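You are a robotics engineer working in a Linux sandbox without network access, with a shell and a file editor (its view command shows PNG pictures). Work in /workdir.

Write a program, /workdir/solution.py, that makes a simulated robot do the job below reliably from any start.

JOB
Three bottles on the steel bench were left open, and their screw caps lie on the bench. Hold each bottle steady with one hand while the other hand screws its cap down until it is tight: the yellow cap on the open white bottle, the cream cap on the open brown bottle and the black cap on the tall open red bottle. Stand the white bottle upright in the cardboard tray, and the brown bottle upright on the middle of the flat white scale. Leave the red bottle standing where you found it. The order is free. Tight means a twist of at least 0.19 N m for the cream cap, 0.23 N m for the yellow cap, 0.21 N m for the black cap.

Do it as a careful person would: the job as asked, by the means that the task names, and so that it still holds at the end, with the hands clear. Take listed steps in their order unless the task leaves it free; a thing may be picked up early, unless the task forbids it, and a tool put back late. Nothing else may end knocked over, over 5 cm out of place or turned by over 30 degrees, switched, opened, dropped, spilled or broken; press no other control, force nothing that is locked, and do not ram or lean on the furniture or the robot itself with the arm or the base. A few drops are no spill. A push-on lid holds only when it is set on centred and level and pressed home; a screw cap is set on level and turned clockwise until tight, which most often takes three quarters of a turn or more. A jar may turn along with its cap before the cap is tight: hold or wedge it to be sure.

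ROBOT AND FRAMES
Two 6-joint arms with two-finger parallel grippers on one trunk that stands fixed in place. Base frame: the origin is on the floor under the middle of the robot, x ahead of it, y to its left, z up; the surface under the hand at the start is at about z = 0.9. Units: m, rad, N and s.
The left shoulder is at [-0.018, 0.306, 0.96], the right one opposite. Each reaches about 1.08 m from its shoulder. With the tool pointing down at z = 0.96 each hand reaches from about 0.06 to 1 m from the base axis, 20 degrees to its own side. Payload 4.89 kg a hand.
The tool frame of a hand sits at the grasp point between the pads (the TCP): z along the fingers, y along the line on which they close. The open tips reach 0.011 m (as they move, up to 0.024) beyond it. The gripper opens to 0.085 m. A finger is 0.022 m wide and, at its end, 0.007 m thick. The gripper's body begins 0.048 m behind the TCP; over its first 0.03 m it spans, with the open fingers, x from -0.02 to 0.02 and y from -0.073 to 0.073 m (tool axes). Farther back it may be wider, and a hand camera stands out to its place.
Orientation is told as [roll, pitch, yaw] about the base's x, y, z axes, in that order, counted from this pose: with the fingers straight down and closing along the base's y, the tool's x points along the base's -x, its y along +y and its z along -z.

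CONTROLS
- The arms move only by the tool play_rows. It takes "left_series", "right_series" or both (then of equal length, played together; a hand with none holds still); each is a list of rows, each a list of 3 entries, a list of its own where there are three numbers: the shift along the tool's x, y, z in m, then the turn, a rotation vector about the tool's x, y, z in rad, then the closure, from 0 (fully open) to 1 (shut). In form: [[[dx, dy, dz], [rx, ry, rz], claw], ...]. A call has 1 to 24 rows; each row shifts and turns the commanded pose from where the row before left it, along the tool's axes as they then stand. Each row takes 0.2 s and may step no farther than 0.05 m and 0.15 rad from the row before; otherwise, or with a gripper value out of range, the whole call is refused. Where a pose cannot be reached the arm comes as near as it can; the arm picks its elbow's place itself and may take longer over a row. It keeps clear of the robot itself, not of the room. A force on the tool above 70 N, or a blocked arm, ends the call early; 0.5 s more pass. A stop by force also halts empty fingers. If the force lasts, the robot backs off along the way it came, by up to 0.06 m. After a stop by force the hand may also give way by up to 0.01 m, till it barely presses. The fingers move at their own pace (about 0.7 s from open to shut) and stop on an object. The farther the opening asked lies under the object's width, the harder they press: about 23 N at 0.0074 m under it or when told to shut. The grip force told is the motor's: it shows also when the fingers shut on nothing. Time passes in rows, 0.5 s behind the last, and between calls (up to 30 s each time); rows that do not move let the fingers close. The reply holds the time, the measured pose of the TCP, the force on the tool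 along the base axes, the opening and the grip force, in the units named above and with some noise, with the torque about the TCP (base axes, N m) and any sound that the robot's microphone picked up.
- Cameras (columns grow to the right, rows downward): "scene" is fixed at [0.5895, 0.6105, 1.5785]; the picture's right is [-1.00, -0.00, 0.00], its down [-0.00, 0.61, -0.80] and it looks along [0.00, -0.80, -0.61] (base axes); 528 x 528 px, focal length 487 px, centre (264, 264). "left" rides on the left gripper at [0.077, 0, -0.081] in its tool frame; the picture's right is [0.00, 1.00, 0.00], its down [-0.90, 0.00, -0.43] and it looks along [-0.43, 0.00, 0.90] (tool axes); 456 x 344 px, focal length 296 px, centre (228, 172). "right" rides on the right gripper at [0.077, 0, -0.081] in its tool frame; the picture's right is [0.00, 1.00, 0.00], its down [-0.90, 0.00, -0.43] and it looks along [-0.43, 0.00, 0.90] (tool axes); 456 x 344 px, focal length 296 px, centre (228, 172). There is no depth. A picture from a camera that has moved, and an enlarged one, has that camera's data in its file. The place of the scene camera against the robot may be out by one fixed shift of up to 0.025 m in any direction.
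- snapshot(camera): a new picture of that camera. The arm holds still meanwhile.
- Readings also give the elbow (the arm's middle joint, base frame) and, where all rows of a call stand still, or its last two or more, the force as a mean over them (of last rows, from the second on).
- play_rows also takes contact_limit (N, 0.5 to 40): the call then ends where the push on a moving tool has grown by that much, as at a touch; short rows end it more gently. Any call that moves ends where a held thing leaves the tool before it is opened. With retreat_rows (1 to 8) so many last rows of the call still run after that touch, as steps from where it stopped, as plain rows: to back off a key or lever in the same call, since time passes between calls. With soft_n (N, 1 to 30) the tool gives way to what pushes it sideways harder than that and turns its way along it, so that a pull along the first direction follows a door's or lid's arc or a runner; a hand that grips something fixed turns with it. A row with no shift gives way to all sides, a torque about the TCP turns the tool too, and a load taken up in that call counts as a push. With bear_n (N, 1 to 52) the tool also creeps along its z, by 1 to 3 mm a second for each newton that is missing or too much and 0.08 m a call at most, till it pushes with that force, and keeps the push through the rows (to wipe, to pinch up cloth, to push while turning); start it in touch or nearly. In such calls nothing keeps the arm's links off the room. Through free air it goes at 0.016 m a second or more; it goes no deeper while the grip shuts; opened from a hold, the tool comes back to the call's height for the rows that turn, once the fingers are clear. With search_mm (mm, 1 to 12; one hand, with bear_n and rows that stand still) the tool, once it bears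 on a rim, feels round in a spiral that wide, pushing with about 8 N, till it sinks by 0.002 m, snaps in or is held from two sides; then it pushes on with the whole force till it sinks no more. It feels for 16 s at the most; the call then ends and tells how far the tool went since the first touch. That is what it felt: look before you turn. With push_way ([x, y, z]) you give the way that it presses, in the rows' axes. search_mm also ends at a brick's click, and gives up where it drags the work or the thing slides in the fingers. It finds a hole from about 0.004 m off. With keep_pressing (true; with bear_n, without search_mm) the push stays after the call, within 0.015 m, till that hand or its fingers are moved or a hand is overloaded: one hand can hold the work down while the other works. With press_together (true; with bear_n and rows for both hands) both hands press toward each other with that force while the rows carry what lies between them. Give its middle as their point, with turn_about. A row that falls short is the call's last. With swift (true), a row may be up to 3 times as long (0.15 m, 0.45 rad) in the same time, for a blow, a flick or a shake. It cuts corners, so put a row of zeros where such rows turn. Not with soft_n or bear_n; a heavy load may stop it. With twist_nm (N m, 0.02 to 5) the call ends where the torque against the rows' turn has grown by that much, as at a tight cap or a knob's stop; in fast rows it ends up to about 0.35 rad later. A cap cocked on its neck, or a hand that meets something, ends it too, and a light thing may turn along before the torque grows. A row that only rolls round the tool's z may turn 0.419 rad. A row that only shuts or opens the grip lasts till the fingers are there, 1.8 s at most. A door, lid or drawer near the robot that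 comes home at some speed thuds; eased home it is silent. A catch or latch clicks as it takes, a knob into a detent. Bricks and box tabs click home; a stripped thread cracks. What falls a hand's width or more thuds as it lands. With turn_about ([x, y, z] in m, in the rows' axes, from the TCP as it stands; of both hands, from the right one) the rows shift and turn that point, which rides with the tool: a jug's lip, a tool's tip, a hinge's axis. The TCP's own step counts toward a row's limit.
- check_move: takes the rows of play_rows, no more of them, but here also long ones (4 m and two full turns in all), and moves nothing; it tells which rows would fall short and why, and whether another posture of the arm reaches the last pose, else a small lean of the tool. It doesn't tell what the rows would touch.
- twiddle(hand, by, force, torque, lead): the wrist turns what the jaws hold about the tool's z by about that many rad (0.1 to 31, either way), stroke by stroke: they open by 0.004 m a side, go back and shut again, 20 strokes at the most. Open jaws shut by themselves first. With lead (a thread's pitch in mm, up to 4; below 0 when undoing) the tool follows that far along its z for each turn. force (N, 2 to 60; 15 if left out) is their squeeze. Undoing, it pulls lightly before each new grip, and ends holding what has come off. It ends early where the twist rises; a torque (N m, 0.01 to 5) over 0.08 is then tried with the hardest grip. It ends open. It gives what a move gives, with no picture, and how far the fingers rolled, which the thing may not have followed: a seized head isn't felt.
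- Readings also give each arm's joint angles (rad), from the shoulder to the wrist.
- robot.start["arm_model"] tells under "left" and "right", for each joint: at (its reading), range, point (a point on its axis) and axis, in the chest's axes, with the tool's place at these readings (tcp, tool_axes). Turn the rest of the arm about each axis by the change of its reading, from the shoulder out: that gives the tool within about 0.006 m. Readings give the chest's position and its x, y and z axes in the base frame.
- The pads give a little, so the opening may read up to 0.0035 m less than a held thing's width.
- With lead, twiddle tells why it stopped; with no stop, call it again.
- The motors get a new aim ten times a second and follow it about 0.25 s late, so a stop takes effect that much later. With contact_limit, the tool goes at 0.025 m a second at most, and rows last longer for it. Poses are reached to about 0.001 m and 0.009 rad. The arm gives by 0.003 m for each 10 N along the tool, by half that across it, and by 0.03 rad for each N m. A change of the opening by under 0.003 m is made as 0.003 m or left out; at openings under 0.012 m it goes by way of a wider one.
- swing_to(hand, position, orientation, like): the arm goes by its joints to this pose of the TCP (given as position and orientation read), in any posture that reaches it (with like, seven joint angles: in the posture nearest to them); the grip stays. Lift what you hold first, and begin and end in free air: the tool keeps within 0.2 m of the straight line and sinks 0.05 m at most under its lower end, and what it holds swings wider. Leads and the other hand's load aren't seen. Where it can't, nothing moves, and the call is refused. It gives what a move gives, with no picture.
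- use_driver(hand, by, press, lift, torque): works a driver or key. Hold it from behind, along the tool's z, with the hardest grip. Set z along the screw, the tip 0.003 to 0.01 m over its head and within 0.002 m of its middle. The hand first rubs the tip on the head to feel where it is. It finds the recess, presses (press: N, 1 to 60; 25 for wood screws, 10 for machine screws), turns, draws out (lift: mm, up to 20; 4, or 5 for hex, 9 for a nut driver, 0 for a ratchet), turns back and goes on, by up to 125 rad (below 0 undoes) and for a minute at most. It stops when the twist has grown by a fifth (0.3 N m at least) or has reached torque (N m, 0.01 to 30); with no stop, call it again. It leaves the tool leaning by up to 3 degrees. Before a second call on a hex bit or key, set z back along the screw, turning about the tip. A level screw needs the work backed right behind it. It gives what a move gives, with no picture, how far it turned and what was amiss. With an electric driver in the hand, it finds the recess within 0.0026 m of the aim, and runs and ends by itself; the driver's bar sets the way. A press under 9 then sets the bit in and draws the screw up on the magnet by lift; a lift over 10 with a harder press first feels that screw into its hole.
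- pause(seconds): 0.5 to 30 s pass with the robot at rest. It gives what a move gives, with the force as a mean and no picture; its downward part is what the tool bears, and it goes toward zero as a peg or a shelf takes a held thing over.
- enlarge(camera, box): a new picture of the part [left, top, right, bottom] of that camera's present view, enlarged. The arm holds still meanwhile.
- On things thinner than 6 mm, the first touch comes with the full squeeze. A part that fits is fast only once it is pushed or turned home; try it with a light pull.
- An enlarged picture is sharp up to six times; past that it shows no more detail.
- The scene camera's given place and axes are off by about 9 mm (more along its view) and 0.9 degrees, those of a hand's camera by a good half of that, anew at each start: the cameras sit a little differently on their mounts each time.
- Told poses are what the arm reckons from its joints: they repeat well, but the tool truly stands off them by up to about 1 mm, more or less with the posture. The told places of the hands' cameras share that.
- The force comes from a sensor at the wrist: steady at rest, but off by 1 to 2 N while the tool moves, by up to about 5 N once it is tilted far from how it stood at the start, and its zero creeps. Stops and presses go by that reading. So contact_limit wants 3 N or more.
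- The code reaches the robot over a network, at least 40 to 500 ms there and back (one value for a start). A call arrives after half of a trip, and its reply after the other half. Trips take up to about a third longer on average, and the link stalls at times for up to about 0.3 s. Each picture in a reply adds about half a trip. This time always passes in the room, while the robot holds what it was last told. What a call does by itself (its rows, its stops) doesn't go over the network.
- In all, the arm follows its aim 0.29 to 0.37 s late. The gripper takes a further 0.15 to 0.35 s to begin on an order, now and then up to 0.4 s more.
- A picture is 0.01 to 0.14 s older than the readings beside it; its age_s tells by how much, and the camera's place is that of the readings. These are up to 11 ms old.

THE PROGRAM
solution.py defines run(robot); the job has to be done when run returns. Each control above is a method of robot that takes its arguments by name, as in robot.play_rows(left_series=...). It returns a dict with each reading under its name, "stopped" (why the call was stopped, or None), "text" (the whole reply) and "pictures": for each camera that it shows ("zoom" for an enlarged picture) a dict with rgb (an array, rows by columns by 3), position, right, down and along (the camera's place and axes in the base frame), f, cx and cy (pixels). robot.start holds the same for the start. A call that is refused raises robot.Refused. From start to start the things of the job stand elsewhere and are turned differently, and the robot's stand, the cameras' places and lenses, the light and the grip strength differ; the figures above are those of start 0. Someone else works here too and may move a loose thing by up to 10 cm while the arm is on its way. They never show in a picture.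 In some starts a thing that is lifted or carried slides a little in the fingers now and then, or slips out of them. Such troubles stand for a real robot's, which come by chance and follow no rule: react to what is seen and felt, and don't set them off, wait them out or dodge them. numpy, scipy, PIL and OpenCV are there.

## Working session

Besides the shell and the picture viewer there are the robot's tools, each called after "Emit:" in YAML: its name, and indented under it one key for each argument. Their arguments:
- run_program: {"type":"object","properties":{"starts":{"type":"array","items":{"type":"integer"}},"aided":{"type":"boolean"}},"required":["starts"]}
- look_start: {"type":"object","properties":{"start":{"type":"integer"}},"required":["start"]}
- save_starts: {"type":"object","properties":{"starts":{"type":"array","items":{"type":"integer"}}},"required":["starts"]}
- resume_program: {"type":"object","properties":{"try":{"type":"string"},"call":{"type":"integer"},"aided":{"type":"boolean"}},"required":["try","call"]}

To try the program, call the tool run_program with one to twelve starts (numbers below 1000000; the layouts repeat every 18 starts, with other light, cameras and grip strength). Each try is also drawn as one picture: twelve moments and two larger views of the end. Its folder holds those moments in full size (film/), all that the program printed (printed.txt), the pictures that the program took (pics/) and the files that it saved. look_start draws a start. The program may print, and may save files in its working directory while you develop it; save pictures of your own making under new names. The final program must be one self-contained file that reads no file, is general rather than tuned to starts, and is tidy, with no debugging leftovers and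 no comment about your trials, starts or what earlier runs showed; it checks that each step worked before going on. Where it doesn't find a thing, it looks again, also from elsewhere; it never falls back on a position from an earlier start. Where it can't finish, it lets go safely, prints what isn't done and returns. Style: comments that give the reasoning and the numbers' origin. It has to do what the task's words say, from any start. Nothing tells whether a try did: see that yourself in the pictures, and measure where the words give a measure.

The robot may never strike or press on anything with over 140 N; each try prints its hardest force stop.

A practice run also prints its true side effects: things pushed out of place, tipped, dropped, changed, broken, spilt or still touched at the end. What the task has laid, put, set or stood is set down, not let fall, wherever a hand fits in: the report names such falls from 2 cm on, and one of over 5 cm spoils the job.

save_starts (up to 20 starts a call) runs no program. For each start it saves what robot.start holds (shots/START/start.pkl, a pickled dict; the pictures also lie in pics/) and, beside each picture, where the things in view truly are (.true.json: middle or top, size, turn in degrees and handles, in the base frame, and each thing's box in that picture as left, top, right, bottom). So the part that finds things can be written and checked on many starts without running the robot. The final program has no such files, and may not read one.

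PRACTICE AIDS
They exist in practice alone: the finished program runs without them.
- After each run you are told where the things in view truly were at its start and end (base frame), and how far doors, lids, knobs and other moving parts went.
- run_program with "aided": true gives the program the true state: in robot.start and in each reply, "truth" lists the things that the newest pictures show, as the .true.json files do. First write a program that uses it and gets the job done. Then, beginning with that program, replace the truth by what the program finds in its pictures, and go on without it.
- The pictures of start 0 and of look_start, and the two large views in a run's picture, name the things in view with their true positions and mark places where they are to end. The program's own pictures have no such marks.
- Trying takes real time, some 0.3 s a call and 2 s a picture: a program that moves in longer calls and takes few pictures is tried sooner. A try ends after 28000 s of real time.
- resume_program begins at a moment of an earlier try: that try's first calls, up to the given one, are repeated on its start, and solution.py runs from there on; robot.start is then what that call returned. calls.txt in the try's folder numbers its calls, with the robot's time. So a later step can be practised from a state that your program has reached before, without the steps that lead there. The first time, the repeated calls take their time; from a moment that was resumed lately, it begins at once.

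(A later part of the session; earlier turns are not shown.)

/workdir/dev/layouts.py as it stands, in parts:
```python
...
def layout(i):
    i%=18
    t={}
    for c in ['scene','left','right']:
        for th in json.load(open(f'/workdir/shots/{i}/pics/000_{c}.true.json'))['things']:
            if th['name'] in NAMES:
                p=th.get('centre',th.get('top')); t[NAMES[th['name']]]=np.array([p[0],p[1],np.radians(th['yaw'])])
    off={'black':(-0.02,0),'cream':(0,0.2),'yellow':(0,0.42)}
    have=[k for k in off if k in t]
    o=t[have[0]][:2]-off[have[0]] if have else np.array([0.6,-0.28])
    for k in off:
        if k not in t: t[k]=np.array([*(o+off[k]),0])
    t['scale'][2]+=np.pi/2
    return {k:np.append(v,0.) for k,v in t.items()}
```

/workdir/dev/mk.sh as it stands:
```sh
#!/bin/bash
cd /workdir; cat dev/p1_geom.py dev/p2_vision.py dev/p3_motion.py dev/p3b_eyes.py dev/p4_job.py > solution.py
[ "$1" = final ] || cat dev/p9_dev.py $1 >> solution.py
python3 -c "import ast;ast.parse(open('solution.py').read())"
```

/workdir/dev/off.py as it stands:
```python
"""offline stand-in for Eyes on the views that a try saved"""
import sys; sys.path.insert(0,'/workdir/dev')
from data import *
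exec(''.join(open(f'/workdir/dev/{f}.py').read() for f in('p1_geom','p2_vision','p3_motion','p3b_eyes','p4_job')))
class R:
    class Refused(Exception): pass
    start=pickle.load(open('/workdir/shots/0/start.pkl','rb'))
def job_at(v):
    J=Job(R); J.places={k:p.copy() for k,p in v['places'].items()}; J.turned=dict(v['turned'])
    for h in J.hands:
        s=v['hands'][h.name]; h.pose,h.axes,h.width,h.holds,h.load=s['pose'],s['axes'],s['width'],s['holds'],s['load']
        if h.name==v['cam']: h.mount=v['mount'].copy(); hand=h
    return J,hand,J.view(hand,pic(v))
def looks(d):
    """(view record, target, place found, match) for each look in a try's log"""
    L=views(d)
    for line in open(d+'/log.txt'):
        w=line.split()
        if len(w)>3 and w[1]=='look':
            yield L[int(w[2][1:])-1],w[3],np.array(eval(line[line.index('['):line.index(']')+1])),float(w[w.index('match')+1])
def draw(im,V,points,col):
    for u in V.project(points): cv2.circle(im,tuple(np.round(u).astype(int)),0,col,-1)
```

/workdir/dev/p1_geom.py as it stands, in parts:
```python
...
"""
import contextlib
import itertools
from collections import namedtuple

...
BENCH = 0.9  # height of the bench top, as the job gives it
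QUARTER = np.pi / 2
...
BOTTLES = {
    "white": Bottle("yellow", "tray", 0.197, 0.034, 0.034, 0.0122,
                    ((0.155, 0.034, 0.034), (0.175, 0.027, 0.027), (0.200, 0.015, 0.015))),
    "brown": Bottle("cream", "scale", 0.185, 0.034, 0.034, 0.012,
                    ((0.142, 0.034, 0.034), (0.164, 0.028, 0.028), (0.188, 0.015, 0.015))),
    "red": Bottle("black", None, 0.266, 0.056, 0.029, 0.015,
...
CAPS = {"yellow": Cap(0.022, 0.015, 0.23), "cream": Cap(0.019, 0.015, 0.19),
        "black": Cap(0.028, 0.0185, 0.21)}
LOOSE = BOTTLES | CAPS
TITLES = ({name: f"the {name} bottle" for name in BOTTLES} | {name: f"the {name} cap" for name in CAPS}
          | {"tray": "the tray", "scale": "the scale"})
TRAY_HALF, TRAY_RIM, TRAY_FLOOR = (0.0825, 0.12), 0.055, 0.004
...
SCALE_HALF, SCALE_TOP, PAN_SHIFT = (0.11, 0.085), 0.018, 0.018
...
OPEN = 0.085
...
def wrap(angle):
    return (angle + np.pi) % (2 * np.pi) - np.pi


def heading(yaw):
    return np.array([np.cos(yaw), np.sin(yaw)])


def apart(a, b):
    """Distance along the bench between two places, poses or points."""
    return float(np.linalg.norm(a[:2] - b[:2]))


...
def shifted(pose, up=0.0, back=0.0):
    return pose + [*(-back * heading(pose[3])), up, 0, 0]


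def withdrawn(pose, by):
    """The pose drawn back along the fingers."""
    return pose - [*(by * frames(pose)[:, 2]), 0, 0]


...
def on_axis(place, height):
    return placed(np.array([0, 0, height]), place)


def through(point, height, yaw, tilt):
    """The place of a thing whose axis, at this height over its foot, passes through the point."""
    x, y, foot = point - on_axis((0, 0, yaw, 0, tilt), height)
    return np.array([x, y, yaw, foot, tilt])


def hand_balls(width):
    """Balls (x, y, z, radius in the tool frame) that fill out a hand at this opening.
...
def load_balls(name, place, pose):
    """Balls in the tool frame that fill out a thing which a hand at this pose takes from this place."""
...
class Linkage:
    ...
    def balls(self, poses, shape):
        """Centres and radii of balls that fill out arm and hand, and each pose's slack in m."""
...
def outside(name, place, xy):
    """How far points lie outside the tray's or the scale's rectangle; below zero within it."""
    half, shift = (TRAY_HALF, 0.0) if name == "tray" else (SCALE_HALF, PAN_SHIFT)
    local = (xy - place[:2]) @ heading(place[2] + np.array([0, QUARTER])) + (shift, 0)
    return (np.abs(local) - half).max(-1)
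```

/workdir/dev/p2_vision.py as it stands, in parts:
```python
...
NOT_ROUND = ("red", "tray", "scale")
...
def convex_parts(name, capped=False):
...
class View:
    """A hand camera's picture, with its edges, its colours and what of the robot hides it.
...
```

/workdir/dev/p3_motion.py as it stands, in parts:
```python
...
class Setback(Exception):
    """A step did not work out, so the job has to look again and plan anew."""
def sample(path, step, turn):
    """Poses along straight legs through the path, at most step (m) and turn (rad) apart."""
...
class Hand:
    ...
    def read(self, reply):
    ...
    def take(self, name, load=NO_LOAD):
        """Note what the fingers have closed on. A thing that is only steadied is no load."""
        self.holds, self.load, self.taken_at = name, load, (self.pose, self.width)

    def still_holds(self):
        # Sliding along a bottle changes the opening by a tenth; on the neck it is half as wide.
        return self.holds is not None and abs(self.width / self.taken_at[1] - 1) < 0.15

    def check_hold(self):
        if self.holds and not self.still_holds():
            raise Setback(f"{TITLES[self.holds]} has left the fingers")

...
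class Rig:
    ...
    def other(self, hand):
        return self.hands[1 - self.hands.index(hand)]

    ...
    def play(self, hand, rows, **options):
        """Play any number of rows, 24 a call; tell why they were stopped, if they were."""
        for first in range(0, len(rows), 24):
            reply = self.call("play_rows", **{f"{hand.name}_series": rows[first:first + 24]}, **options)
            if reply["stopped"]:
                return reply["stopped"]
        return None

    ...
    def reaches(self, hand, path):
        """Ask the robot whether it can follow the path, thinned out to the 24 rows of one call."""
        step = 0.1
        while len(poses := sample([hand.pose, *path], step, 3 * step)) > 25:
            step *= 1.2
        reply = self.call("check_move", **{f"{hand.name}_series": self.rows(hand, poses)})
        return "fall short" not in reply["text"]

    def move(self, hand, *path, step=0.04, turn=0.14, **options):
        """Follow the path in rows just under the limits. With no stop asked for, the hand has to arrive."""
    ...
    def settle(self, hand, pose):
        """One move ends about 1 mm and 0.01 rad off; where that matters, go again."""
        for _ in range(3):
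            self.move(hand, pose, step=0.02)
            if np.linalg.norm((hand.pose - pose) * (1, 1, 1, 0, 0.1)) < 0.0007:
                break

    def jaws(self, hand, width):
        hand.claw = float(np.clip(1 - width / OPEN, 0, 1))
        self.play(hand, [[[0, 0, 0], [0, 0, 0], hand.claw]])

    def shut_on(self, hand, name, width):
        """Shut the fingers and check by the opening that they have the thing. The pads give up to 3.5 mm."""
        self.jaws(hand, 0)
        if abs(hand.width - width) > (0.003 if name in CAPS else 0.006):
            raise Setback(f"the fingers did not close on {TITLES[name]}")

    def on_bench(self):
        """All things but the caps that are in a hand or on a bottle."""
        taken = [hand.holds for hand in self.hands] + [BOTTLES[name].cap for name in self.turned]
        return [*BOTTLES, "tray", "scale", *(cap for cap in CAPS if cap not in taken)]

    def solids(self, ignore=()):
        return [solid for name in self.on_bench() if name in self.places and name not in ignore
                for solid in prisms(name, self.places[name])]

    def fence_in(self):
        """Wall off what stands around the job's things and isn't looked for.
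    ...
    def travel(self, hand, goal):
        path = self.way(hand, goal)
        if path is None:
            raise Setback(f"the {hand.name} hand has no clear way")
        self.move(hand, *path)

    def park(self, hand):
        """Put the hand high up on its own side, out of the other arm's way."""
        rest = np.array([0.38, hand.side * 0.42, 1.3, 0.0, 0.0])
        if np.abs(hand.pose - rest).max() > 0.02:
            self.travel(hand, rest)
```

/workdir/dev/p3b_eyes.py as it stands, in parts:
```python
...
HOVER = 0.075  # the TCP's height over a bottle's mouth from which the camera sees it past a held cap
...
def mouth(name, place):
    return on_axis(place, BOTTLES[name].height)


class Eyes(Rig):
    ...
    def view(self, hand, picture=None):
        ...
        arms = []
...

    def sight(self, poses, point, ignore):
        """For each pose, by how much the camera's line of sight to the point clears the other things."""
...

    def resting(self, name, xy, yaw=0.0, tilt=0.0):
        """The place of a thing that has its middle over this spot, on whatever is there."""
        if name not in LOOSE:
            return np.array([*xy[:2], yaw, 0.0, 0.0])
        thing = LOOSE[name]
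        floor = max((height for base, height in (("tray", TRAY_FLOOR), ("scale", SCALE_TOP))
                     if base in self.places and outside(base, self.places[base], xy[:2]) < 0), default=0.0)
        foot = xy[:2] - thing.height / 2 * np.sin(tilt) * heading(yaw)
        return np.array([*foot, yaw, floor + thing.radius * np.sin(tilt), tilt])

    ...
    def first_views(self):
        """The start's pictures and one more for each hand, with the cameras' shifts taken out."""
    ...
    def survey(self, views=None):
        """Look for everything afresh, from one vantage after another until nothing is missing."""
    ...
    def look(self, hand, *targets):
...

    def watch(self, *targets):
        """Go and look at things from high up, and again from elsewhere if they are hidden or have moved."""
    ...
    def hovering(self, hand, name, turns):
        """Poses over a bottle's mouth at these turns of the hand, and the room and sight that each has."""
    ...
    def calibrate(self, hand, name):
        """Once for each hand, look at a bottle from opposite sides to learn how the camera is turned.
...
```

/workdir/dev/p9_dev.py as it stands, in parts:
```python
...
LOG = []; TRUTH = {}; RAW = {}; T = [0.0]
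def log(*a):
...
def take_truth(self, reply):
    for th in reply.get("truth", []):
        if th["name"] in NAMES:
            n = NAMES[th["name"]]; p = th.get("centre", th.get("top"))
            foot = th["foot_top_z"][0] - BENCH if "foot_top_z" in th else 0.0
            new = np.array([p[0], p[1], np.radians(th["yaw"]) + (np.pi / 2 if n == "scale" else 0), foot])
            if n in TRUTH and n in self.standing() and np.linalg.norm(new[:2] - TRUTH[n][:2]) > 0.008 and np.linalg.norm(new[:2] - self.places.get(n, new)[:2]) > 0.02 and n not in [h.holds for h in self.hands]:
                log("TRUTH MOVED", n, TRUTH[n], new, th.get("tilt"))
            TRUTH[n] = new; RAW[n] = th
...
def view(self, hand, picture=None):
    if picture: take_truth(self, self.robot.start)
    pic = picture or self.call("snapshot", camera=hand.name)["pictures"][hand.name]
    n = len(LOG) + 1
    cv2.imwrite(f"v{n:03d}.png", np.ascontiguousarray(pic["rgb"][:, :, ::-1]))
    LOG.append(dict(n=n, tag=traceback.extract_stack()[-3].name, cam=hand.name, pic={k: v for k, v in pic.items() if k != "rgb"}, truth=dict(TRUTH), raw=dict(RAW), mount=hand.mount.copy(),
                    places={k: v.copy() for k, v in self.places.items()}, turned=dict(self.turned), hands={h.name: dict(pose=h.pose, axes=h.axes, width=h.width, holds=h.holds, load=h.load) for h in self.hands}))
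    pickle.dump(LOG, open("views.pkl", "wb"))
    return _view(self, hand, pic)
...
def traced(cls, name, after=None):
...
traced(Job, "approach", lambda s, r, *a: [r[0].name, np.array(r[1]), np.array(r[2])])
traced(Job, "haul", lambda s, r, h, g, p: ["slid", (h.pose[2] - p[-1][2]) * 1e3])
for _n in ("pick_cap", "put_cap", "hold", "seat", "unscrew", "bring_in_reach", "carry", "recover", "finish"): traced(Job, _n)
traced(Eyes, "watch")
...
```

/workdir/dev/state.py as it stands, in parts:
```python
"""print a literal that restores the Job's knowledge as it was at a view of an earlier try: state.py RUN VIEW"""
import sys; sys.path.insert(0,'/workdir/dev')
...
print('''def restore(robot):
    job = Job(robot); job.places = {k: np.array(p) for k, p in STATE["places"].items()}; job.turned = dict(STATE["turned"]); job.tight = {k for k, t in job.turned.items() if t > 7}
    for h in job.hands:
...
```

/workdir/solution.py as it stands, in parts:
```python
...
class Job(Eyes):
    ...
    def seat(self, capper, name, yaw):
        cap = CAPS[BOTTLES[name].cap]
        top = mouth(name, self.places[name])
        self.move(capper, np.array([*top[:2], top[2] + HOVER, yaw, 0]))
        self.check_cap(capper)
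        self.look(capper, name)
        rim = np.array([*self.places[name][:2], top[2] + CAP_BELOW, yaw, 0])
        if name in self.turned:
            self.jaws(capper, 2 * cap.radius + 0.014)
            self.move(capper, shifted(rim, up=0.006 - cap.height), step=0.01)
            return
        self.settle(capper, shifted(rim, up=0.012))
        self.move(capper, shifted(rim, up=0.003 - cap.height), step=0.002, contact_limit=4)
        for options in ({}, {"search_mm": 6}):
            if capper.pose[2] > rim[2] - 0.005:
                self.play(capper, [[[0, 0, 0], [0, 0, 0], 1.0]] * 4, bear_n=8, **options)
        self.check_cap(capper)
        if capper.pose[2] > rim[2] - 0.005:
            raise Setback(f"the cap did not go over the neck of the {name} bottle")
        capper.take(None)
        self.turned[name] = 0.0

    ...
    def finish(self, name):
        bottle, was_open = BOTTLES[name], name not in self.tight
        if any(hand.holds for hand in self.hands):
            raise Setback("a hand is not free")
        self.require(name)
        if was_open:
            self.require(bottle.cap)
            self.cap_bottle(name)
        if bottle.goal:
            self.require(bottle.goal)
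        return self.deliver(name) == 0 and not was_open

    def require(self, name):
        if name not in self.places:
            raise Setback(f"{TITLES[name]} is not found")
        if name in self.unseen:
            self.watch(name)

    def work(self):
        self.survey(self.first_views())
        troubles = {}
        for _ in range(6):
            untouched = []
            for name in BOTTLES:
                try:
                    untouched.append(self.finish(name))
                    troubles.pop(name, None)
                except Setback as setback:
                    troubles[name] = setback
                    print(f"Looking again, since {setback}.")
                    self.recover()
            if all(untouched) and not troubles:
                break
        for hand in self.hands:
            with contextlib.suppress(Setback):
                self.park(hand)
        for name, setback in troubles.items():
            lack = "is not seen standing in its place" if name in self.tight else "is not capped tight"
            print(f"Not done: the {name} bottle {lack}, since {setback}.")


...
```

```bash
cd /workdir/dev; cat > p4_job.py <<'EOF'


# ---------------------------------------------------------------------------------------------
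# Taking things up and putting them down
# ---------------------------------------------------------------------------------------------

# The fingers' middle line crosses the thing's axis at height over its foot, depth beyond the TCP.
# lean is the hand's while the thing stands upright, and width the thing's between the pads.
Grip = namedtuple("Grip", "height depth lean width")


def pinch(height, lean, width):
    """A grip with the finger ends, which then reach 5 mm past the axis; their corner dips as they lean."""
    return Grip(height + 0.01 * abs(np.sin(lean)), 0.0185, lean, width)


def cap_grip(cap, lean=0.0):
    """The tips stay 4 mm off the bench, and so clear of the bottle's shoulder when the cap is down."""
    return pinch(0.009, lean, 2 * CAPS[cap].radius)


def grip_pose(grip, place, yaw):
    return withdrawn(np.array([*on_axis(place, grip.height), yaw, grip.lean - place[4]]), grip.depth)


def opening(width):
    """1 cm to spare on each side, so that the open fingers take no more room than they need."""
    return min(OPEN, width + 0.02)


def stand_off(pose):
    """Where a hand is clear of what it takes at this pose: level behind a bottle, else up along the fingers."""
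    return shifted(pose, up=0.01, back=0.075) if pose[4] > 0.8 else withdrawn(pose, 0.06)


class Handling(Eyes):
    """Picks up caps, sets things down and stands up what has fallen over."""

    def __init__(self, robot):
        super().__init__(robot)
        self.origins = {}  # where each thing was first lifted from
        self.upturned = set()  # caps that seem to lie on their heads

    def lift_hold(self, hand, name, width):
        self.shut_on(hand, name, width)
        self.origins.setdefault(name, self.places[name])
        hand.take(name, load_balls(name, self.places[name], hand.pose))

    def reach_down(self, hand, name, pose):
        """Come down on a low thing by feel, in case a finger lands on it or on something beside it."""
        self.settle(hand, withdrawn(pose, 0.035))
        if self.move(hand, pose, step=0.005, contact_limit=8):
            raise Setback(f"the fingers met something beside {TITLES[name]}")

    def let_go(self, hand):
        hand.take(None)
        self.jaws(hand, opening(hand.width))
        self.move(hand, stand_off(hand.pose), step=0.02)

    def plumb(self, hand, grip):
        """A bottle that has turned in the fingers would topple when let go, so turn it upright as far as there is room."""
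        name, pivot = hand.holds, withdrawn(hand.pose, -grip.depth)
        tilt = self.view(hand).held_tilt(convex_parts(name, name in self.turned), pivot[:3], grip.height, pivot[3])
        for share in (1.0, 0.8, 0.6, 0.4) if tilt else ():
            pose = withdrawn(pivot + [0, 0, 0.01, 0, share * tilt], grip.depth)
            low = shifted(pose, up=-0.04)
            room = self.room(hand, [pose, low, stand_off(low)], hand_balls(opening(grip.width)), [name])
            if room.min() > self.TIGHTEST and self.reaches(hand, [pose, low]):
                self.move(hand, pose, turn=0.1)
                return

    def set_down(self, hand, grip, place):
        """Lower what the hand holds over this place until it touches, and only then let go."""
        name, height = hand.holds, grip_pose(grip, place, 0.0)[2]
        if name in BOTTLES and not place[4]:
            self.plumb(hand, grip)
        # Feel on past the scale's height, in case that is gone. A touch 45 mm early is more than
        # a slide in the fingers can explain, and less than the tray's rim.
        low = shifted(hand.pose, up=height - SCALE_TOP - 0.006 - hand.pose[2])
        if not self.move(hand, low, step=0.004, contact_limit=5) or hand.pose[2] > height + 0.045:
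            raise Setback(f"{TITLES[name]} did not come down where it should")
        self.places[name] = place
        self.let_go(hand)

    def grip_room(self, hand, name, grip, place, yaws):
        """The poses for a grip at these yaws, and the room that the open hand has on its way in to each."""
        poses = np.array([grip_pose(grip, place, yaw) for yaw in yaws])
        ways = np.array([np.linspace(pose, stand_off(pose), 3) for pose in poses])
        return poses, self.room(hand, ways, hand_balls(opening(grip.width)), [name], ()).min(1)

    def free_spot(self, name, room_at):
        """The nearest spot to the thing's origin where room_at gives 2 cm, or None.

        Only the bench between the job's things is known to be bare, and to be there at all.
        """
        hull = ConvexHull([place[:2] for place in self.places.values()]).equations
        origin = self.origins.get(name, self.places[name])[:2]
        for reach in (0.0, 0.04, 0.06, 0.08, 0.11, 0.14, 0.18):
            spots = [xy for xy in origin + reach * heading(np.arange(16 if reach else 1) * np.pi / 8).T
                     if (hull[:, :2] @ xy + hull[:, 2]).max() < 0.035 and not self.resting(name, xy)[3]]
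            rooms = [room_at(xy) for xy in spots]
            if max(rooms, default=0.0) > 0.02:
                return spots[np.argmax(rooms)]
        return None

    def cap_pose(self, hand, cap, place, lean):
        """The pose for taking a cap that has the most room and sight of it, and that room."""
        grip, yaws = cap_grip(cap, lean), hand.facing(place) + np.radians(np.arange(-150, 151, 10))
        poses = np.array([grip_pose(grip, place, yaw) for yaw in yaws])
        ways = np.array([[withdrawn(pose, by) for by in (0, 0.03, 0.06, 0.09, 0.15)] for pose in poses])
        room = np.minimum(self.room(hand, ways, hand_balls(opening(grip.width)), [cap]).min(1),
                          self.sight(ways[:, 2], on_axis(place, CAPS[cap].height), [cap]))
        best = (room.clip(max=0.03) - 0.002 * np.abs(yaws)).argmax()
        return poses[best], room[best]

    def pick_cap(self, hand, cap):
        """Take a cap from straight above if there is room, else leaning away from what is in the way."""
        leans = np.radians((0, 20, 30, 40))
        for _ in range(5):
            self.stand_up(cap)
            self.park(self.other(hand))
            poses, rooms = zip(*(self.cap_pose(hand, cap, self.places[cap], lean) for lean in leans))
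            best = 0 if rooms[0] >= 0.012 else np.minimum(rooms, 0.02).argmax()
            if rooms[best] < self.TIGHTEST:
                raise Setback(f"there is no room to take {TITLES[cap]}")
            grip = cap_grip(cap, leans[best])
            self.jaws(hand, opening(grip.width))
            self.travel(hand, stand_off(poses[best]))
            if self.look(hand, cap) < 0.005:
                self.reach_down(hand, cap, grip_pose(grip, self.places[cap], poses[best][3]))
                self.lift_hold(hand, cap, grip.width)
                return grip
        raise Setback(f"{TITLES[cap]} is not seen twice in one place")

    def put_cap(self, hand):
        """Put a cap down where it can be taken again from straight above."""
        cap, lean = hand.holds, hand.taken_at[0][4]
        xy = self.free_spot(cap, lambda xy: self.cap_pose(hand, cap, self.resting(cap, xy), 0.0)[1])
        if xy is None:
            raise Setback(f"there is no free spot for {TITLES[cap]}")
        place = self.resting(cap, xy)
        self.travel(hand, shifted(self.cap_pose(hand, cap, place, lean)[0], up=0.015))
        self.set_down(hand, cap_grip(cap, lean), place)

    def fetch_cap(self, hand, cap):
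        """End with the cap held in line with the tool, since the wrist is to turn it about that axis."""
        for _ in range(3):
            grip = self.pick_cap(hand, cap)
            self.move(hand, shifted(hand.pose, up=0.012 if grip.lean else 0.05), step=0.02)
            hand.check_hold()
            if not grip.lean:
                return
            self.put_cap(hand)
        raise Setback(f"{TITLES[cap]} cannot be taken from straight above")

    def turning_grips(self, name):
        """Grips for turning a thing over, each with the tilt that it is to be put down at, the best first.

        A hand that leans back over a lying thing and swings forward by a quarter turn stands it
        up. Where it can't reach for that, it first lays the thing down nearer and pointing away.
        """
        if name in BOTTLES:
            # At its middle a bottle doesn't pivot by its weight; 8 mm keep the hand's body off it.
            # At more than 70 degrees of lean the wrist would come down on the bench.
            grip, standing = Grip(0.09, 0.008, 0.0, 0.067), (62, 70)
        else:
            grip, standing = cap_grip(name, np.pi / 4), (45,)
        if not self.places[name][4]:  # a cap on its head is laid on its side first
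            return [(grip._replace(lean=-np.pi / 4), -QUARTER)]
        return ([(grip._replace(lean=np.radians(lean)), 0.0) for lean in standing]
                + [(grip._replace(lean=np.radians(lean)), QUARTER) for lean in (90, 120, 60)])

    def turning_room(self, hand, name, grip, tilt, load, xy):
        """The room for putting a thing down on this spot, and for standing it up from there if it is to lie."""
        yaw = hand.facing(xy)
        end = grip_pose(grip, self.resting(name, xy, yaw, tilt), yaw)
        poses = [end, stand_off(end), shifted(end, up=0.05)]
        if tilt > 0:
            poses.append(grip_pose(self.turning_grips(name)[0][0], self.resting(name, xy, yaw, tilt), yaw))
        return self.room(hand, poses, np.vstack([hand_balls(opening(grip.width)), load]), [name], ()).min()

    def plan_turn(self, name):
        place = self.places[name]
        hands = sorted(self.hands, key=lambda hand: apart(place, hand.linkage.base))
        for (grip, tilt), hand in itertools.product(self.turning_grips(name), hands):
            facing = hand.facing(place)
            yaws = facing + (wrap(place[2:3] - facing) if place[4] else np.radians((0, -40, 40, -80, 80)))
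            starts, room = self.grip_room(hand, name, grip, place, yaws)
            start = starts[room.clip(max=0.03).argmax()]
            if room.max() > self.TIGHTEST:
                load = load_balls(name, place, start)
                xy = self.free_spot(name, functools.partial(self.turning_room, hand, name, grip, tilt, load))
                if xy is not None:
                    return hand, grip, start, xy, tilt
        raise Setback(f"{TITLES[name]} has fallen over where it cannot be stood up")

    def stand_up(self, name):
        """Stand a thing up if it lies on its side or its head."""
        for _ in range(10):
            before = self.places[name]
            if not before[4] and name not in self.upturned:
                return
            hand, grip, start, xy, tilt = self.plan_turn(name)
            self.park(self.other(hand))
            self.jaws(hand, opening(grip.width))
            clear = max(0.06, LOOSE[name].height / 2)  # enough to see all of it, and to swing it upright
            self.travel(hand, withdrawn(start, clear))
            if self.look(hand, name) > 0.006:
                continue
            self.reach_down(hand, name, grip_pose(grip, self.places[name], start[3] + wrap(self.places[name][2] - before[2])))
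            self.lift_hold(hand, name, grip.width)
            self.move(hand, shifted(hand.pose, up=clear), step=0.02)
            yaw = hand.facing(xy)
            place = self.resting(name, xy, yaw, tilt)
            self.travel(hand, shifted(grip_pose(grip, place, yaw), up=0.03))
            hand.check_hold()
            self.set_down(hand, grip, place)
            # What was taken for the top of a cap on its head is its open end.
            self.places[name] = self.resting(name, xy, yaw, abs(tilt))
            self.upturned.discard(name)
        raise Setback(f"{TITLES[name]} cannot be stood up")


# ---------------------------------------------------------------------------------------------
# Carrying bottles
# ---------------------------------------------------------------------------------------------

class Carrying(Handling):
    """Carries a bottle upright and low, so that one that slips out stays standing."""

    def __init__(self, robot):
        super().__init__(robot)
        self.tight = set()
        self.random = np.random.default_rng(0)

    def carry_grips(self, name):
        """By the top from above, or from the side by the body just over its middle, where it hangs steady."""
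        bottle = BOTTLES[name]
        top = 2 * (CAPS[bottle.cap].radius if name in self.turned else bottle.neck)
        loose = name in self.turned and name not in self.tight
        grips = [pinch(bottle.height - 0.007, np.radians(lean), top) for lean in (0, 20, 35) if not loose]
        if name != "red":
            height = 0.136 if name == "white" else 0.11  # the white one above its waist, clear of the tray's rim
            grips += [Grip(height, 0.0035, np.radians(lean), 0.067) for lean in (55, 63)]
        return grips

    def low_path(self, name, grip, corners):
        """A path through the corners that steps up over the tray and the scale; and how long it is that high.

        A bottle that slides down in the fingers must not scrape, since that turns it between the
        pads: 3 cm allow for that. From a grip by its top it would be out after 14 mm anyway.
        """
        poses = sample(corners, 0.02, 0.3)
        under = np.zeros(len(poses))
        for base, top in (("scale", SCALE_TOP), ("tray", TRAY_RIM)):
            if base in self.places:
                under[outside(base, self.places[base], poses[:, :2]) < BOTTLES[name].radius + 0.04] = top
        poses[:, 2] = corners[0][2] - self.places[name][3] + under + (0.03 if grip.width > 0.05 else 0.014)
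        bends = np.linalg.norm(np.diff(poses, 2, axis=0), axis=1) > 1e-6
        return poses[np.concatenate([[True], bends, [True]])], (under > SCALE_TOP).sum()

    def carry_path(self, hand, name, grip, target):
        """The cheapest way to carry with this hand and grip: (cost, poses from taking to putting down)."""
        place, spread = self.places[name], np.radians(np.arange(-80, 81, 10))
        starts, start_room = self.grip_room(hand, name, grip, place, hand.facing(place) + spread)
        if name in NOT_ROUND:
            ends, end_room = self.grip_room(hand, name, grip, target, starts[:, 3] + wrap(target[2] - place[2]))
            pairs = zip(starts, ends, np.minimum(start_room, end_room))
        else:
            ends, end_room = self.grip_room(hand, name, grip, target, hand.facing(target) + spread)
            pairs = [(a, b, min(u, v)) for a, u in zip(starts, start_room) for b, v in zip(ends, end_room)]
        pairs = sorted((pair for pair in pairs if pair[2] > self.TIGHTEST),
                       key=lambda pair: 0.006 * abs(pair[0][3] - pair[1][3]) - min(pair[2], 0.04))[:24]
        shape = np.vstack([hand_balls(grip.width), load_balls(name, place, starts[0])])
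        best = (np.inf, None)
        # Each pair is tried straight, then with bends at random to get round the other bottles.
        for attempt in range(96 if pairs else 0):
            start, end, room = pairs[attempt % len(pairs)]
            via = (start + end) / 2
            if attempt >= len(pairs):
                via += self.random.normal(size=5) * (0.06, 0.06, 0, 0.3, 0)
            path, high = self.low_path(name, grip, [start, via, end])
            cost = 6 * max(0, 1 - room / self.ROOMY) ** 2 + 0.1 * high
            if cost + 1.3 * apart(start, end) < best[0]:
                cost += self.cost(hand, path, shape=shape, ignore=[name, "scale", "tray"], partner=())
                if cost < best[0] and self.room(hand, path, hand_balls(grip.width), [name], ()).min() > 0:
                    best = (cost, [start, *path, end])
        return best

    def plan_carry(self, name, target):
        """All (hand, grip, path) that do it, the best first. A grip by the top is less safe and costs extra."""
        plans = []
        for hand, grip in itertools.product(self.hands, self.carry_grips(name)):
            cost, path = self.carry_path(hand, name, grip, target)
            if path:
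                plans.append((cost + 1.5 * (grip.width < 0.05), hand, grip, path))
        return [plan[1:] for plan in sorted(plans, key=lambda plan: plan[0])]

    def approach(self, name, target):
        """Bring an open hand up to the bottle, by the first plan that the robot can follow to its end."""
        for hand, grip, path in self.plan_carry(name, target):
            self.park(self.other(hand))
            self.jaws(hand, opening(grip.width))
            way = self.way(hand, stand_off(path[0]), [*path, stand_off(path[-1])])
            if way:
                self.move(hand, *way)
                return hand, grip, path
        raise Setback(f"there is no clear way to carry {TITLES[name]}")

    def haul(self, hand, grip, path, target):
        """Lift gently, carry at 0.1 m/s and set down."""
        try:
            for poses, step in ((path[1:2], 0.01), (path[2:-1], 0.02)):
                self.move(hand, *poses, step=step, turn=0.1)
                hand.check_hold()
            self.set_down(hand, grip, target)
        except Setback:
            if hand.still_holds():  # take it back to where it is known to stand safely
                poses = sample(path[1:-1], 0.02, 0.1)
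                passed = np.linalg.norm(poses[:, :2] - hand.pose[:2], axis=1).argmin()
                self.move(hand, *poses[passed::-1], step=0.02)
            raise

    def carry(self, name, target):
        vouched = False
        for _ in range(4):
            self.stand_up(name)
            hand, grip, path = self.approach(name, target)
            before = self.places[name]
            try:
                if vouched or self.look(hand, name) < 0.008:
                    break
            except Setback:
                # It has been moved, or doesn't stand out from what is behind it. Straight up is
                # clear of it either way, and a look from above tells which.
                self.move(hand, shifted(hand.pose, up=0.15))
                self.watch(name)
                vouched = apart(before, self.places[name]) < 0.01
        else:
            raise Setback(f"{TITLES[name]} is not seen twice in one place")
        self.move(hand, grip_pose(grip, self.places[name], path[0][3]), step=0.015)
        self.lift_hold(hand, name, grip.width)
        self.haul(hand, grip, path, target)


# ---------------------------------------------------------------------------------------------
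# Screwing caps on
# ---------------------------------------------------------------------------------------------

def hold_pose(name, place, yaw, lean):
    """The hand that steadies a bottle: low on its body, with its own body 5 mm off it.

    The body's upper corner is 48 mm behind the TCP and 20 mm to the side, by the robot's description.
    """
    behind = BOTTLES[name].radius + 0.005 - (0.048 * np.sin(lean) - 0.02 * np.cos(lean))
    return shifted(np.array([*on_axis(place, 0.135 if name == "red" else 0.09), yaw, lean]), back=behind)


def rim_pose(name, place, yaw):
    """The hand whose cap just touches the bottle's rim."""
    top = mouth(name, place)
    return grip_pose(cap_grip(BOTTLES[name].cap), through(top, 0.0, 0.0, 0.0), yaw)


class Capping(Carrying):
    """One hand holds a bottle while the other screws its cap down."""

    def hold_options(self, name, place, capper):
        """The least room that the two hands have at this bottle, and the holder's best yaw and lean."""
        holder, cap = self.other(capper), BOTTLES[name].cap
        if name in NOT_ROUND:  # only its flat sides fit between the fingers
            yaws = holder.facing(place) + wrap(place[2] + np.array([0, np.pi]) - holder.facing(place))
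        else:
            yaws = holder.facing(place) + np.radians(np.arange(-70, 71, 10))
        over = [np.array([*(mouth(name, place) + (0, 0, up)), capper.facing(place), 0]) for up in (0.01, HOVER)]
        reach = self.room(capper, over, hand_balls(0.03), [name, cap], ()).min()
        # These leans keep the holder's wrist off the bench and under the other hand.
        holds = np.array([hold_pose(name, place, yaw, lean) for yaw in yaws for lean in np.radians((65, 57))])
        ways = np.array([[shifted(pose, up, back) for up, back in ((0, 0), (0, 0.035), (0, 0.07), (0.08, 0.07))]
                         for pose in holds])
        room = self.room(holder, ways, hand_balls(OPEN), [name, cap],
                         capper.linkage.balls(over[0], hand_balls(0.03))).min(1)
        score = room.clip(max=0.04) - 0.004 * np.abs(holds[:, 3] - holder.facing(place) / 2) + 0.02 * holds[:, 4]
        best = score.argmax()
        return min(room[best], reach), holds[best, 3:]

    def plan_hold(self, name, place):
        """(room, hand) for the hand that is to do the screwing: the nearer one, if both have room."""
        options = [(self.hold_options(name, place, capper)[0], capper) for capper in self.hands]
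        return max(options, key=lambda option: min(option[0], 0.025) - 0.001 * apart(place, option[1].linkage.base))

    def bring_in_reach(self, name):
        """Move a bottle that the two hands cannot both get at, by as little as will do and toward the robot."""
        here = self.places[name]
        turns = np.radians((0, -20, 20, -40, 40, -65, 65)) if name in NOT_ROUND else (0.0,)
        shifts = [reach * heading(way) for reach in (0.04, 0.08, 0.13, 0.2)
                  for way in np.radians(np.arange(90, 271, 30))] + [np.zeros(2)]
        nearest = min(place[0] for place in self.places.values())  # the bench reaches at least this far
        for shift, turn in sorted(itertools.product(shifts, turns),
                                  key=lambda change: np.linalg.norm(change[0]) + 0.05 * abs(change[1])):
            spot = np.array([*(here[:2] + shift), here[2] + turn, 0.0, 0.0])
            if spot[0] > nearest and self.plan_hold(name, spot)[0] >= 0.025 and self.plan_carry(name, spot):
                self.carry(name, spot)
                return
        raise Setback(f"there is no place where both hands reach {TITLES[name]}")

    def hold(self, capper, name):
        """Take hold of the bottle with the free hand, while the one with the cap watches from above."""
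        holder = self.other(capper)
        self.jaws(holder, OPEN)
        for _ in range(5):
            if self.places[name][4] or self.hold_options(name, self.places[name], capper)[0] < 0.008:
                raise Setback(f"{TITLES[name]} no longer stands where both hands reach it")
            turns = np.radians(np.arange(-60, 61, 15))
            poses, room = self.hovering(capper, name, turns)
            self.travel(capper, poses[(room - 0.003 * np.abs(turns)).argmax()])
            capper.check_hold()
            if self.look(capper, name) > 0.01:
                continue
            turn = self.hold_options(name, self.places[name], capper)[1]
            self.travel(holder, shifted(hold_pose(name, self.places[name], *turn), back=0.07))
            if self.look(capper, name) < 0.005:
                self.move(holder, hold_pose(name, self.places[name], *turn), step=0.015)
                self.shut_on(holder, name, 2 * BOTTLES[name].thin)
                holder.take(name)
                return
        raise Setback(f"{TITLES[name]} is not seen twice in one place")

    def stroke_range(self, capper, name):
        """The yaws between which the hand can turn over the bottle, with its camera clear of the other hand."""
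        place, cap = self.places[name], BOTTLES[name].cap
        yaws = capper.facing(place) + np.linspace(-2.8, 2.8, 57)
        poses = [shifted(rim_pose(name, place, yaw), up=0.004 - CAPS[cap].height) for yaw in yaws]
        room = self.room(capper, poses, hand_balls(0.045), [name, cap])
        for least in (0.015, 0.008, 0.003):
            runs, count = ndimage.label(room > least)
            if count:
                free = yaws[runs == 1 + np.bincount(runs)[1:].argmax()]
                if free[-1] - free[0] > 1.2:
                    return free[-1], free[0]
        raise Setback(f"there is no room to turn the hand over {TITLES[name]}")

    def seat(self, capper, name, yaw):
        """Set the cap over the neck, or, where it is on already, bring the open fingers down round it."""
        cap = BOTTLES[name].cap
        self.move(capper, np.array([*(mouth(name, self.places[name]) + (0, 0, HOVER)), yaw, 0]))
        capper.check_hold()
        if self.look(capper, name) > 0.015:  # closing on it shifts a bottle by a few mm at most
            raise Setback(f"{TITLES[name]} is not seen in the hand that holds it")
        rim = rim_pose(name, self.places[name], yaw)
        if name in self.turned:
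            self.jaws(capper, 2 * CAPS[cap].radius + 0.014)
            self.move(capper, shifted(rim, up=0.006 - CAPS[cap].height), step=0.01)
            return
        # Feel down slowly, from high enough for a cap that has slid in the fingers. A cap that is
        # over the neck sinks 10 mm or more before it meets the thread. One that stops short of
        # 5 mm is on the rim: press it, and then feel round for the neck.
        self.settle(capper, shifted(rim, up=0.018))
        self.move(capper, shifted(rim, up=0.003 - CAPS[cap].height), step=0.002, contact_limit=4)
        for options in ({}, {"search_mm": 6}):
            if capper.pose[2] > rim[2] - 0.005:
                self.play(capper, [[[0, 0, 0], [0, 0, 0], 1.0]] * 4, bear_n=8, **options)
        capper.check_hold()
        if capper.pose[2] > rim[2] - 0.005:
            if cap in self.upset:  # its two ends look alike, so after a fall it may be the wrong way up
                self.upturned.add(cap)
            raise Setback(f"{TITLES[cap]} did not go over the neck")
        capper.take(None)
        self.turned[name] = 0.0

    def regrip(self, capper, name, centre, yaw):
        """Open, turn to the yaw and close on the cap again; tell what the wrist reads with no twist on it.

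        Opening also lets a cap that was held askew settle level on the neck.
        """
        cap = BOTTLES[name].cap
        self.jaws(capper, 2 * CAPS[cap].radius + 0.014)
        self.move(capper, np.array([*centre, capper.pose[2], yaw, 0]))
        zero = capper.twist
        self.shut_on(capper, cap, 2 * CAPS[cap].radius)
        return zero

    def screw(self, capper, name, first, last):
        """Turn the cap clockwise in long strokes, bearing on it lightly, until it is tight."""
        tight, centre = CAPS[BOTTLES[name].cap].tight, capper.pose[:2]
        stroke = first - last - 0.6  # the rest is kept for the last small steps
        count = int(np.ceil(stroke / 0.2))
        while self.turned[name] < 16:
            zero, twist = self.regrip(capper, name, centre, first), 0.0
            # The stop comes late, so it is set at half the twist asked for. The rest is done in
            # small steps and measured at rest. The reading is good to about 0.03 N m, so they go
            # on to twice that beyond the job's figure, and 0.04 N m beyond it counts as tight.
            if self.play(capper, [[[0, 0, 0], [0, 0, stroke / count], 1.0]] * count, bear_n=5, twist_nm=0.1):
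                for _ in range(8):
                    self.play(capper, [[[0, 0, 0], [0, 0, 0.05], 1.0]])
                    twist = max(twist, capper.twist - zero)
                    if twist >= tight + 0.07:
                        break
            self.turned[name] += max(first - capper.pose[3], 0.3)
            if twist >= tight + 0.04:
                break
        # A cap takes three quarters of a turn or more. One that is stiff before 4 rad is cocked,
        # and one that still spins after two and a half turns hasn't found the thread.
        if not 4 < self.turned[name] < 16:
            self.unscrew(capper, name, centre, first, last)
            raise Setback(f"{TITLES[BOTTLES[name].cap]} did not run down the thread")
        self.tight.add(name)

    def unscrew(self, capper, name, centre, first, last):
        """Turn a cap back off, rising with its thread (about 5 mm a turn), and lift it if it comes."""
        cap, back = BOTTLES[name].cap, min(self.turned[name], 8) + 1
        count = int(np.ceil(back / (first - last)))
        for _ in range(count):
            self.regrip(capper, name, centre, last)
            self.move(capper, capper.pose + [0, 0, 0.0008 * back / count, back / count, 0])
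        self.turned[name] = 0.0
        if not self.move(capper, shifted(capper.pose, up=0.03), step=0.003, contact_limit=10):
            del self.turned[name]
            grip = cap_grip(cap)
            place = through(withdrawn(capper.pose, -grip.depth)[:3], grip.height, 0.0, 0.0)
            capper.take(cap, load_balls(cap, place, capper.pose))

    def cap_bottle(self, name):
        self.stand_up(name)
        if self.plan_hold(name, self.places[name])[0] < 0.012:
            self.bring_in_reach(name)
        capper = self.plan_hold(name, self.places[name])[1]
        holder = self.other(capper)
        self.park(holder)
        self.calibrate(capper, name)
        if name not in self.turned:
            self.fetch_cap(capper, BOTTLES[name].cap)
        self.hold(capper, name)
        first, last = self.stroke_range(capper, name)
        self.seat(capper, name, first)
        self.screw(capper, name, first, last)
        self.let_go(capper)
        self.let_go(holder)


# ---------------------------------------------------------------------------------------------
# The whole job
# ---------------------------------------------------------------------------------------------

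class Job(Capping):
    """Goes round the bottles until each is capped and seen standing in its place."""

    def stand(self, name):
        """Where a bottle is to end: in the middle of its goal, or where it was found."""
        goal = BOTTLES[name].goal
        return self.resting(name, self.places[goal]) if goal else self.origins.get(name, self.places[name])

    def astray(self, name):
        """Is it lying, turned or off its place? The tray has room to spare; the scale's middle is asked for."""
        place, spot = self.places[name], self.stand(name)
        turned = name in NOT_ROUND and abs(np.sin(place[2] - spot[2])) > 0.15
        return place[4] or turned or apart(place, spot) > (0.03 if name == "white" else 0.015)

    def deliver(self, name):
        """Carry a bottle until it is seen standing in its place; tell how many carries that took."""
        goal = [BOTTLES[name].goal] if BOTTLES[name].goal else []
        for carried in range(4):
            near = apart(self.places[name], self.stand(name)) < 0.08
            self.watch(*goal, *([name] if near or not goal else []))
            if near and not self.astray(name):
                self.upset.discard(name)
                return carried
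            if carried < 3:
                self.carry(name, self.stand(name))
        raise Setback(f"{TITLES[name]} does not come to stand in its place")

    def require(self, name):
        if name not in self.places:
            raise Setback(f"{TITLES[name]} is not found")
        if name in self.unseen:
            self.watch(name)

    def finish(self, name):
        """Do what is left to do for one bottle; tell whether that was nothing but a look."""
        bottle, was_open = BOTTLES[name], name not in self.tight
        if any(hand.holds for hand in self.hands):
            raise Setback("a hand is not free")
        self.require(name)
        if was_open:
            if name not in self.turned:
                self.require(bottle.cap)
            self.cap_bottle(name)
        if bottle.goal:
            self.require(bottle.goal)
        return self.deliver(name) == 0 and not was_open

    def free(self, hand):
        """Get a hand clear without dropping anything. A cap stays in it until a spot for it has been seen."""
        name = hand.holds
        if name in CAPS and hand.still_holds():
            self.move(hand, shifted(hand.pose, up=0.03))
            return
        if hand.load.size:  # whatever it carried now is, or soon will be, under the hand
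            self.places[name] = self.resting(name, hand.pose, self.places[name][2])
            if name in BOTTLES and hand.width > 0.02:
                self.move(hand, shifted(hand.pose, up=BENCH + 0.03 - hand.pose[2]), step=0.004, contact_limit=5)
        if hand.claw == 1 or self.room(hand, [hand.pose])[0] < 0.01:
            self.let_go(hand)

    def recover(self, name):
        """After a setback at this bottle: clear the hands, the upper one first, and look the bench over."""
        cap = BOTTLES[name].cap
        self.upset.add(name)
        if not any(hand.holds == cap and hand.still_holds() for hand in self.hands):
            self.upset.add(cap)
        hands = sorted(self.hands, key=lambda hand: -hand.pose[2])
        for step, hand in itertools.product((self.free, self.park), hands):
            with contextlib.suppress(Setback):
                step(hand)
        self.survey()
        for hand in hands:
            if hand.holds in CAPS:
                with contextlib.suppress(Setback):
                    self.park(self.other(hand))
                    hand.check_hold()
                    self.put_cap(hand)

    def work(self):
        self.survey(self.first_views())
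        troubles = {}
        # Work at one bottle could disturb another, so the job ends with a round that only looks.
        for _ in range(8):
            untouched = []
            for name in BOTTLES:
                try:
                    untouched.append(self.finish(name))
                    troubles.pop(name, None)
                except Setback as setback:
                    troubles[name] = setback
                    print(f"Looking again, since {setback}.")
                    self.recover(name)
            if all(untouched) and not troubles:
                break
        for hand in self.hands:
            with contextlib.suppress(Setback):
                self.park(hand)
        for name, setback in troubles.items():
            lack = "is not seen standing in its place" if name in self.tight else "is not capped tight"
            print(f"Not done: {TITLES[name]} {lack}, since {setback}.")


def run(robot):
    Job(robot).work()
EOF
python3 - <<'EOF'
p=open('p1_geom.py').read().replace("import contextlib\n","import contextlib\nimport functools\n"); open('p1_geom.py','w').write(p)
p=open('p2_vision.py').read(); open('p2_vision.py','w').write(p)
p=open('p3b_eyes.py').read()
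p=p.replace("""        return np.array([*foot, yaw, floor + thing.radius * np.sin(tilt), tilt])""","""        return np.array([*foot, yaw, floor + thing.radius * abs(np.sin(tilt)), tilt])""")
open('p3b_eyes.py','w').write(p)
p=open('p9_dev.py').read()
p=p.replace("self.standing()","self.on_bench()").replace("""(np.pi / 2 if n == "scale" else 0), foot])""","""(np.pi / 2 if n == "scale" else 0), foot, 0])""")
p=p.replace("""traced(Job, "haul", lambda s, r, h, g, p: ["slid", (h.pose[2] - p[-1][2]) * 1e3])""","""_lg = Job.let_go
def let_go(self, hand):
    if hand.load.size and hasattr(self, "_h"): log("  -> haul slid", (hand.pose[2] - self._h) * 1e3)
    _lg(self, hand)
Job.let_go = let_go
_sd = Job.set_down
def set_down(self, hand, grip, place):
    self._h = grip_pose(grip, place, 0.0)[2]; _sd(self, hand, grip, place)
Job.set_down = set_down
_ht = View.held_tilt
def held_tilt(self, *a):
    r = _ht(self, *a); log("ODD TILT" if r else "  tilt", f"v{len(LOG)}", np.degrees(r)); return r
View.held_tilt = held_tilt
traced(Job, "plan_turn", lambda s, r, *a: [r[0].name, np.array(r[1]), r[2], r[3], r[4]])""")
p=p.replace('''"carry", "recover", "finish")''','''"carry", "haul", "recover", "finish")''')
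p=p.replace("turned=dict(self.turned), hands","turned=dict(self.turned), upset=set(self.upset), hands")
open('p9_dev.py','w').write(p)
p=open('off.py').read()
p=p.replace("J.places={k:p.copy() for k,p in v['places'].items()};","J.places={k:np.append(p,0)[:5] for k,p in v['places'].items()}; J.upset=set(v.get('upset',()));")
open('off.py','w').write(p)
p=open('layouts.py').read().replace("np.append(v,0.)","np.append(v,[0.,0.])"); open('layouts.py','w').write(p)
p=open('state.py').read().replace("{k: np.array(p) for k","{k: np.append(p, 0)[:5] for k"); open('state.py','w').write(p)
EOF
./mk.sh; wc -l ../solution.py; awk 'length>120{print FILENAME": "FNR": "length}' p1_geom.py p2_vision.py p3_motion.py p3b_eyes.py p4_job.py
cat > plans.py <<'EOF'
from off import *
from layouts import layout
import time
for i in range(18):
    J=Job(R); J.places=layout(i); J.fence_in(); t0=time.time(); out=[]
    for h in J.hands: h.pose=np.array([0.38,h.side*0.42,1.3,0,0])
    for n in BOTTLES:
        room,capper=J.plan_hold(n,J.places[n]); cap=BOTTLES[n].cap
        out.append(f"{n} {capper.name[0]} {room*1e3:.0f} cap {J.cap_pose(capper,cap,J.places[cap],0.)[1]*1e3:.0f}")
        J.turned[n]=7.7; J.tight.add(n)
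        if n!='red':
            P=J.plan_carry(n,J.stand(n)); out.append(f"-> {len(P)} {P[0][0].name[0]} {np.degrees(P[0][1].lean):.0f} w{P[0][1].width}"); J.places[n]=J.stand(n)
    print(i,' | '.join(out),round(time.time()-t0,1))
EOF
python3 plans.py
```

```text
1724 ../solution.py
p4_job.py: 61: 123
p4_job.py: 210: 126
0 white l 41 cap 57 | -> 6 l 55 w0.067 | brown r 41 cap 57 | -> 4 r 55 w0.067 | red r 45 cap 55 1.7
1 white l 45 cap 57 | -> 6 l 55 w0.067 | brown r 41 cap 57 | -> 2 r 35 w0.03 | red r 62 cap 54 2.4
2 white l 42 cap 38 | -> 6 l 55 w0.067 | brown r 40 cap 57 | -> 5 l 55 w0.067 | red r 51 cap 11 2.9
3 white l 26 cap 57 | -> 4 l 55 w0.067 | brown r 37 cap 57 | -> 4 l 55 w0.067 | red r 13 cap 37 2.7
4 white l 41 cap 57 | -> 3 l 63 w0.067 | brown r 41 cap 57 | -> 5 l 55 w0.067 | red r 32 cap 58 2.3
5 white r 40 cap 45 | -> 5 l 55 w0.067 | brown r 41 cap -8 | -> 7 l 55 w0.067 | red r 51 cap -8 2.9
6 white l 49 cap 57 | -> 4 l 63 w0.067 | brown l 42 cap 51 | -> 6 l 55 w0.067 | red r 65 cap 52 2.6
7 white l 41 cap 57 | -> 4 l 55 w0.067 | brown r 40 cap 57 | -> 6 l 63 w0.067 | red r 42 cap 57 2.3
8 white l 40 cap 42 | -> 4 l 55 w0.067 | brown r 40 cap 56 | -> 2 r 35 w0.03 | red r 66 cap 58 2.5
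9 white l 46 cap 57 | -> 4 l 55 w0.067 | brown l 43 cap 57 | -> 5 l 55 w0.067 | red r 40 cap 2 3.3
10 white l 23 cap 57 | -> 3 l 55 w0.067 | brown l 42 cap -2 | -> 5 l 63 w0.067 | red r 54 cap -5 2.7
11 white l 39 cap 50 | -> 3 l 63 w0.067 | brown r 25 cap 49 | -> 1 r 35 w0.03 | red r 53 cap 47 1.7
12 white l 45 cap 57 | -> 2 l 55 w0.067 | brown r 41 cap 38 | -> 1 r 35 w0.03 | red r 60 cap 50 2.4
13 white l 29 cap 57 | -> 3 l 55 w0.067 | brown r 40 cap -4 | -> 4 l 55 w0.067 | red r 61 cap -4 2.6
14 white l 29 cap 57 | -> 3 l 55 w0.067 | brown r 23 cap 49 | -> 3 l 63 w0.067 | red r 55 cap 5 3.1
15 white r 37 cap 57 | -> 2 l 63 w0.067 | brown r 41 cap 50 | -> 5 l 63 w0.067 | red r 56 cap 9 2.2
16 white l 42 cap 57 | -> 8 l 63 w0.067 | brown r 42 cap 32 | -> 7 l 63 w0.067 | red r 44 cap 5 2.1
17 white l 43 cap 57 | -> 4 l 63 w0.067 | brown l 42 cap 57 | -> 5 l 63 w0.067 | red r 71 cap 58 1.2
```

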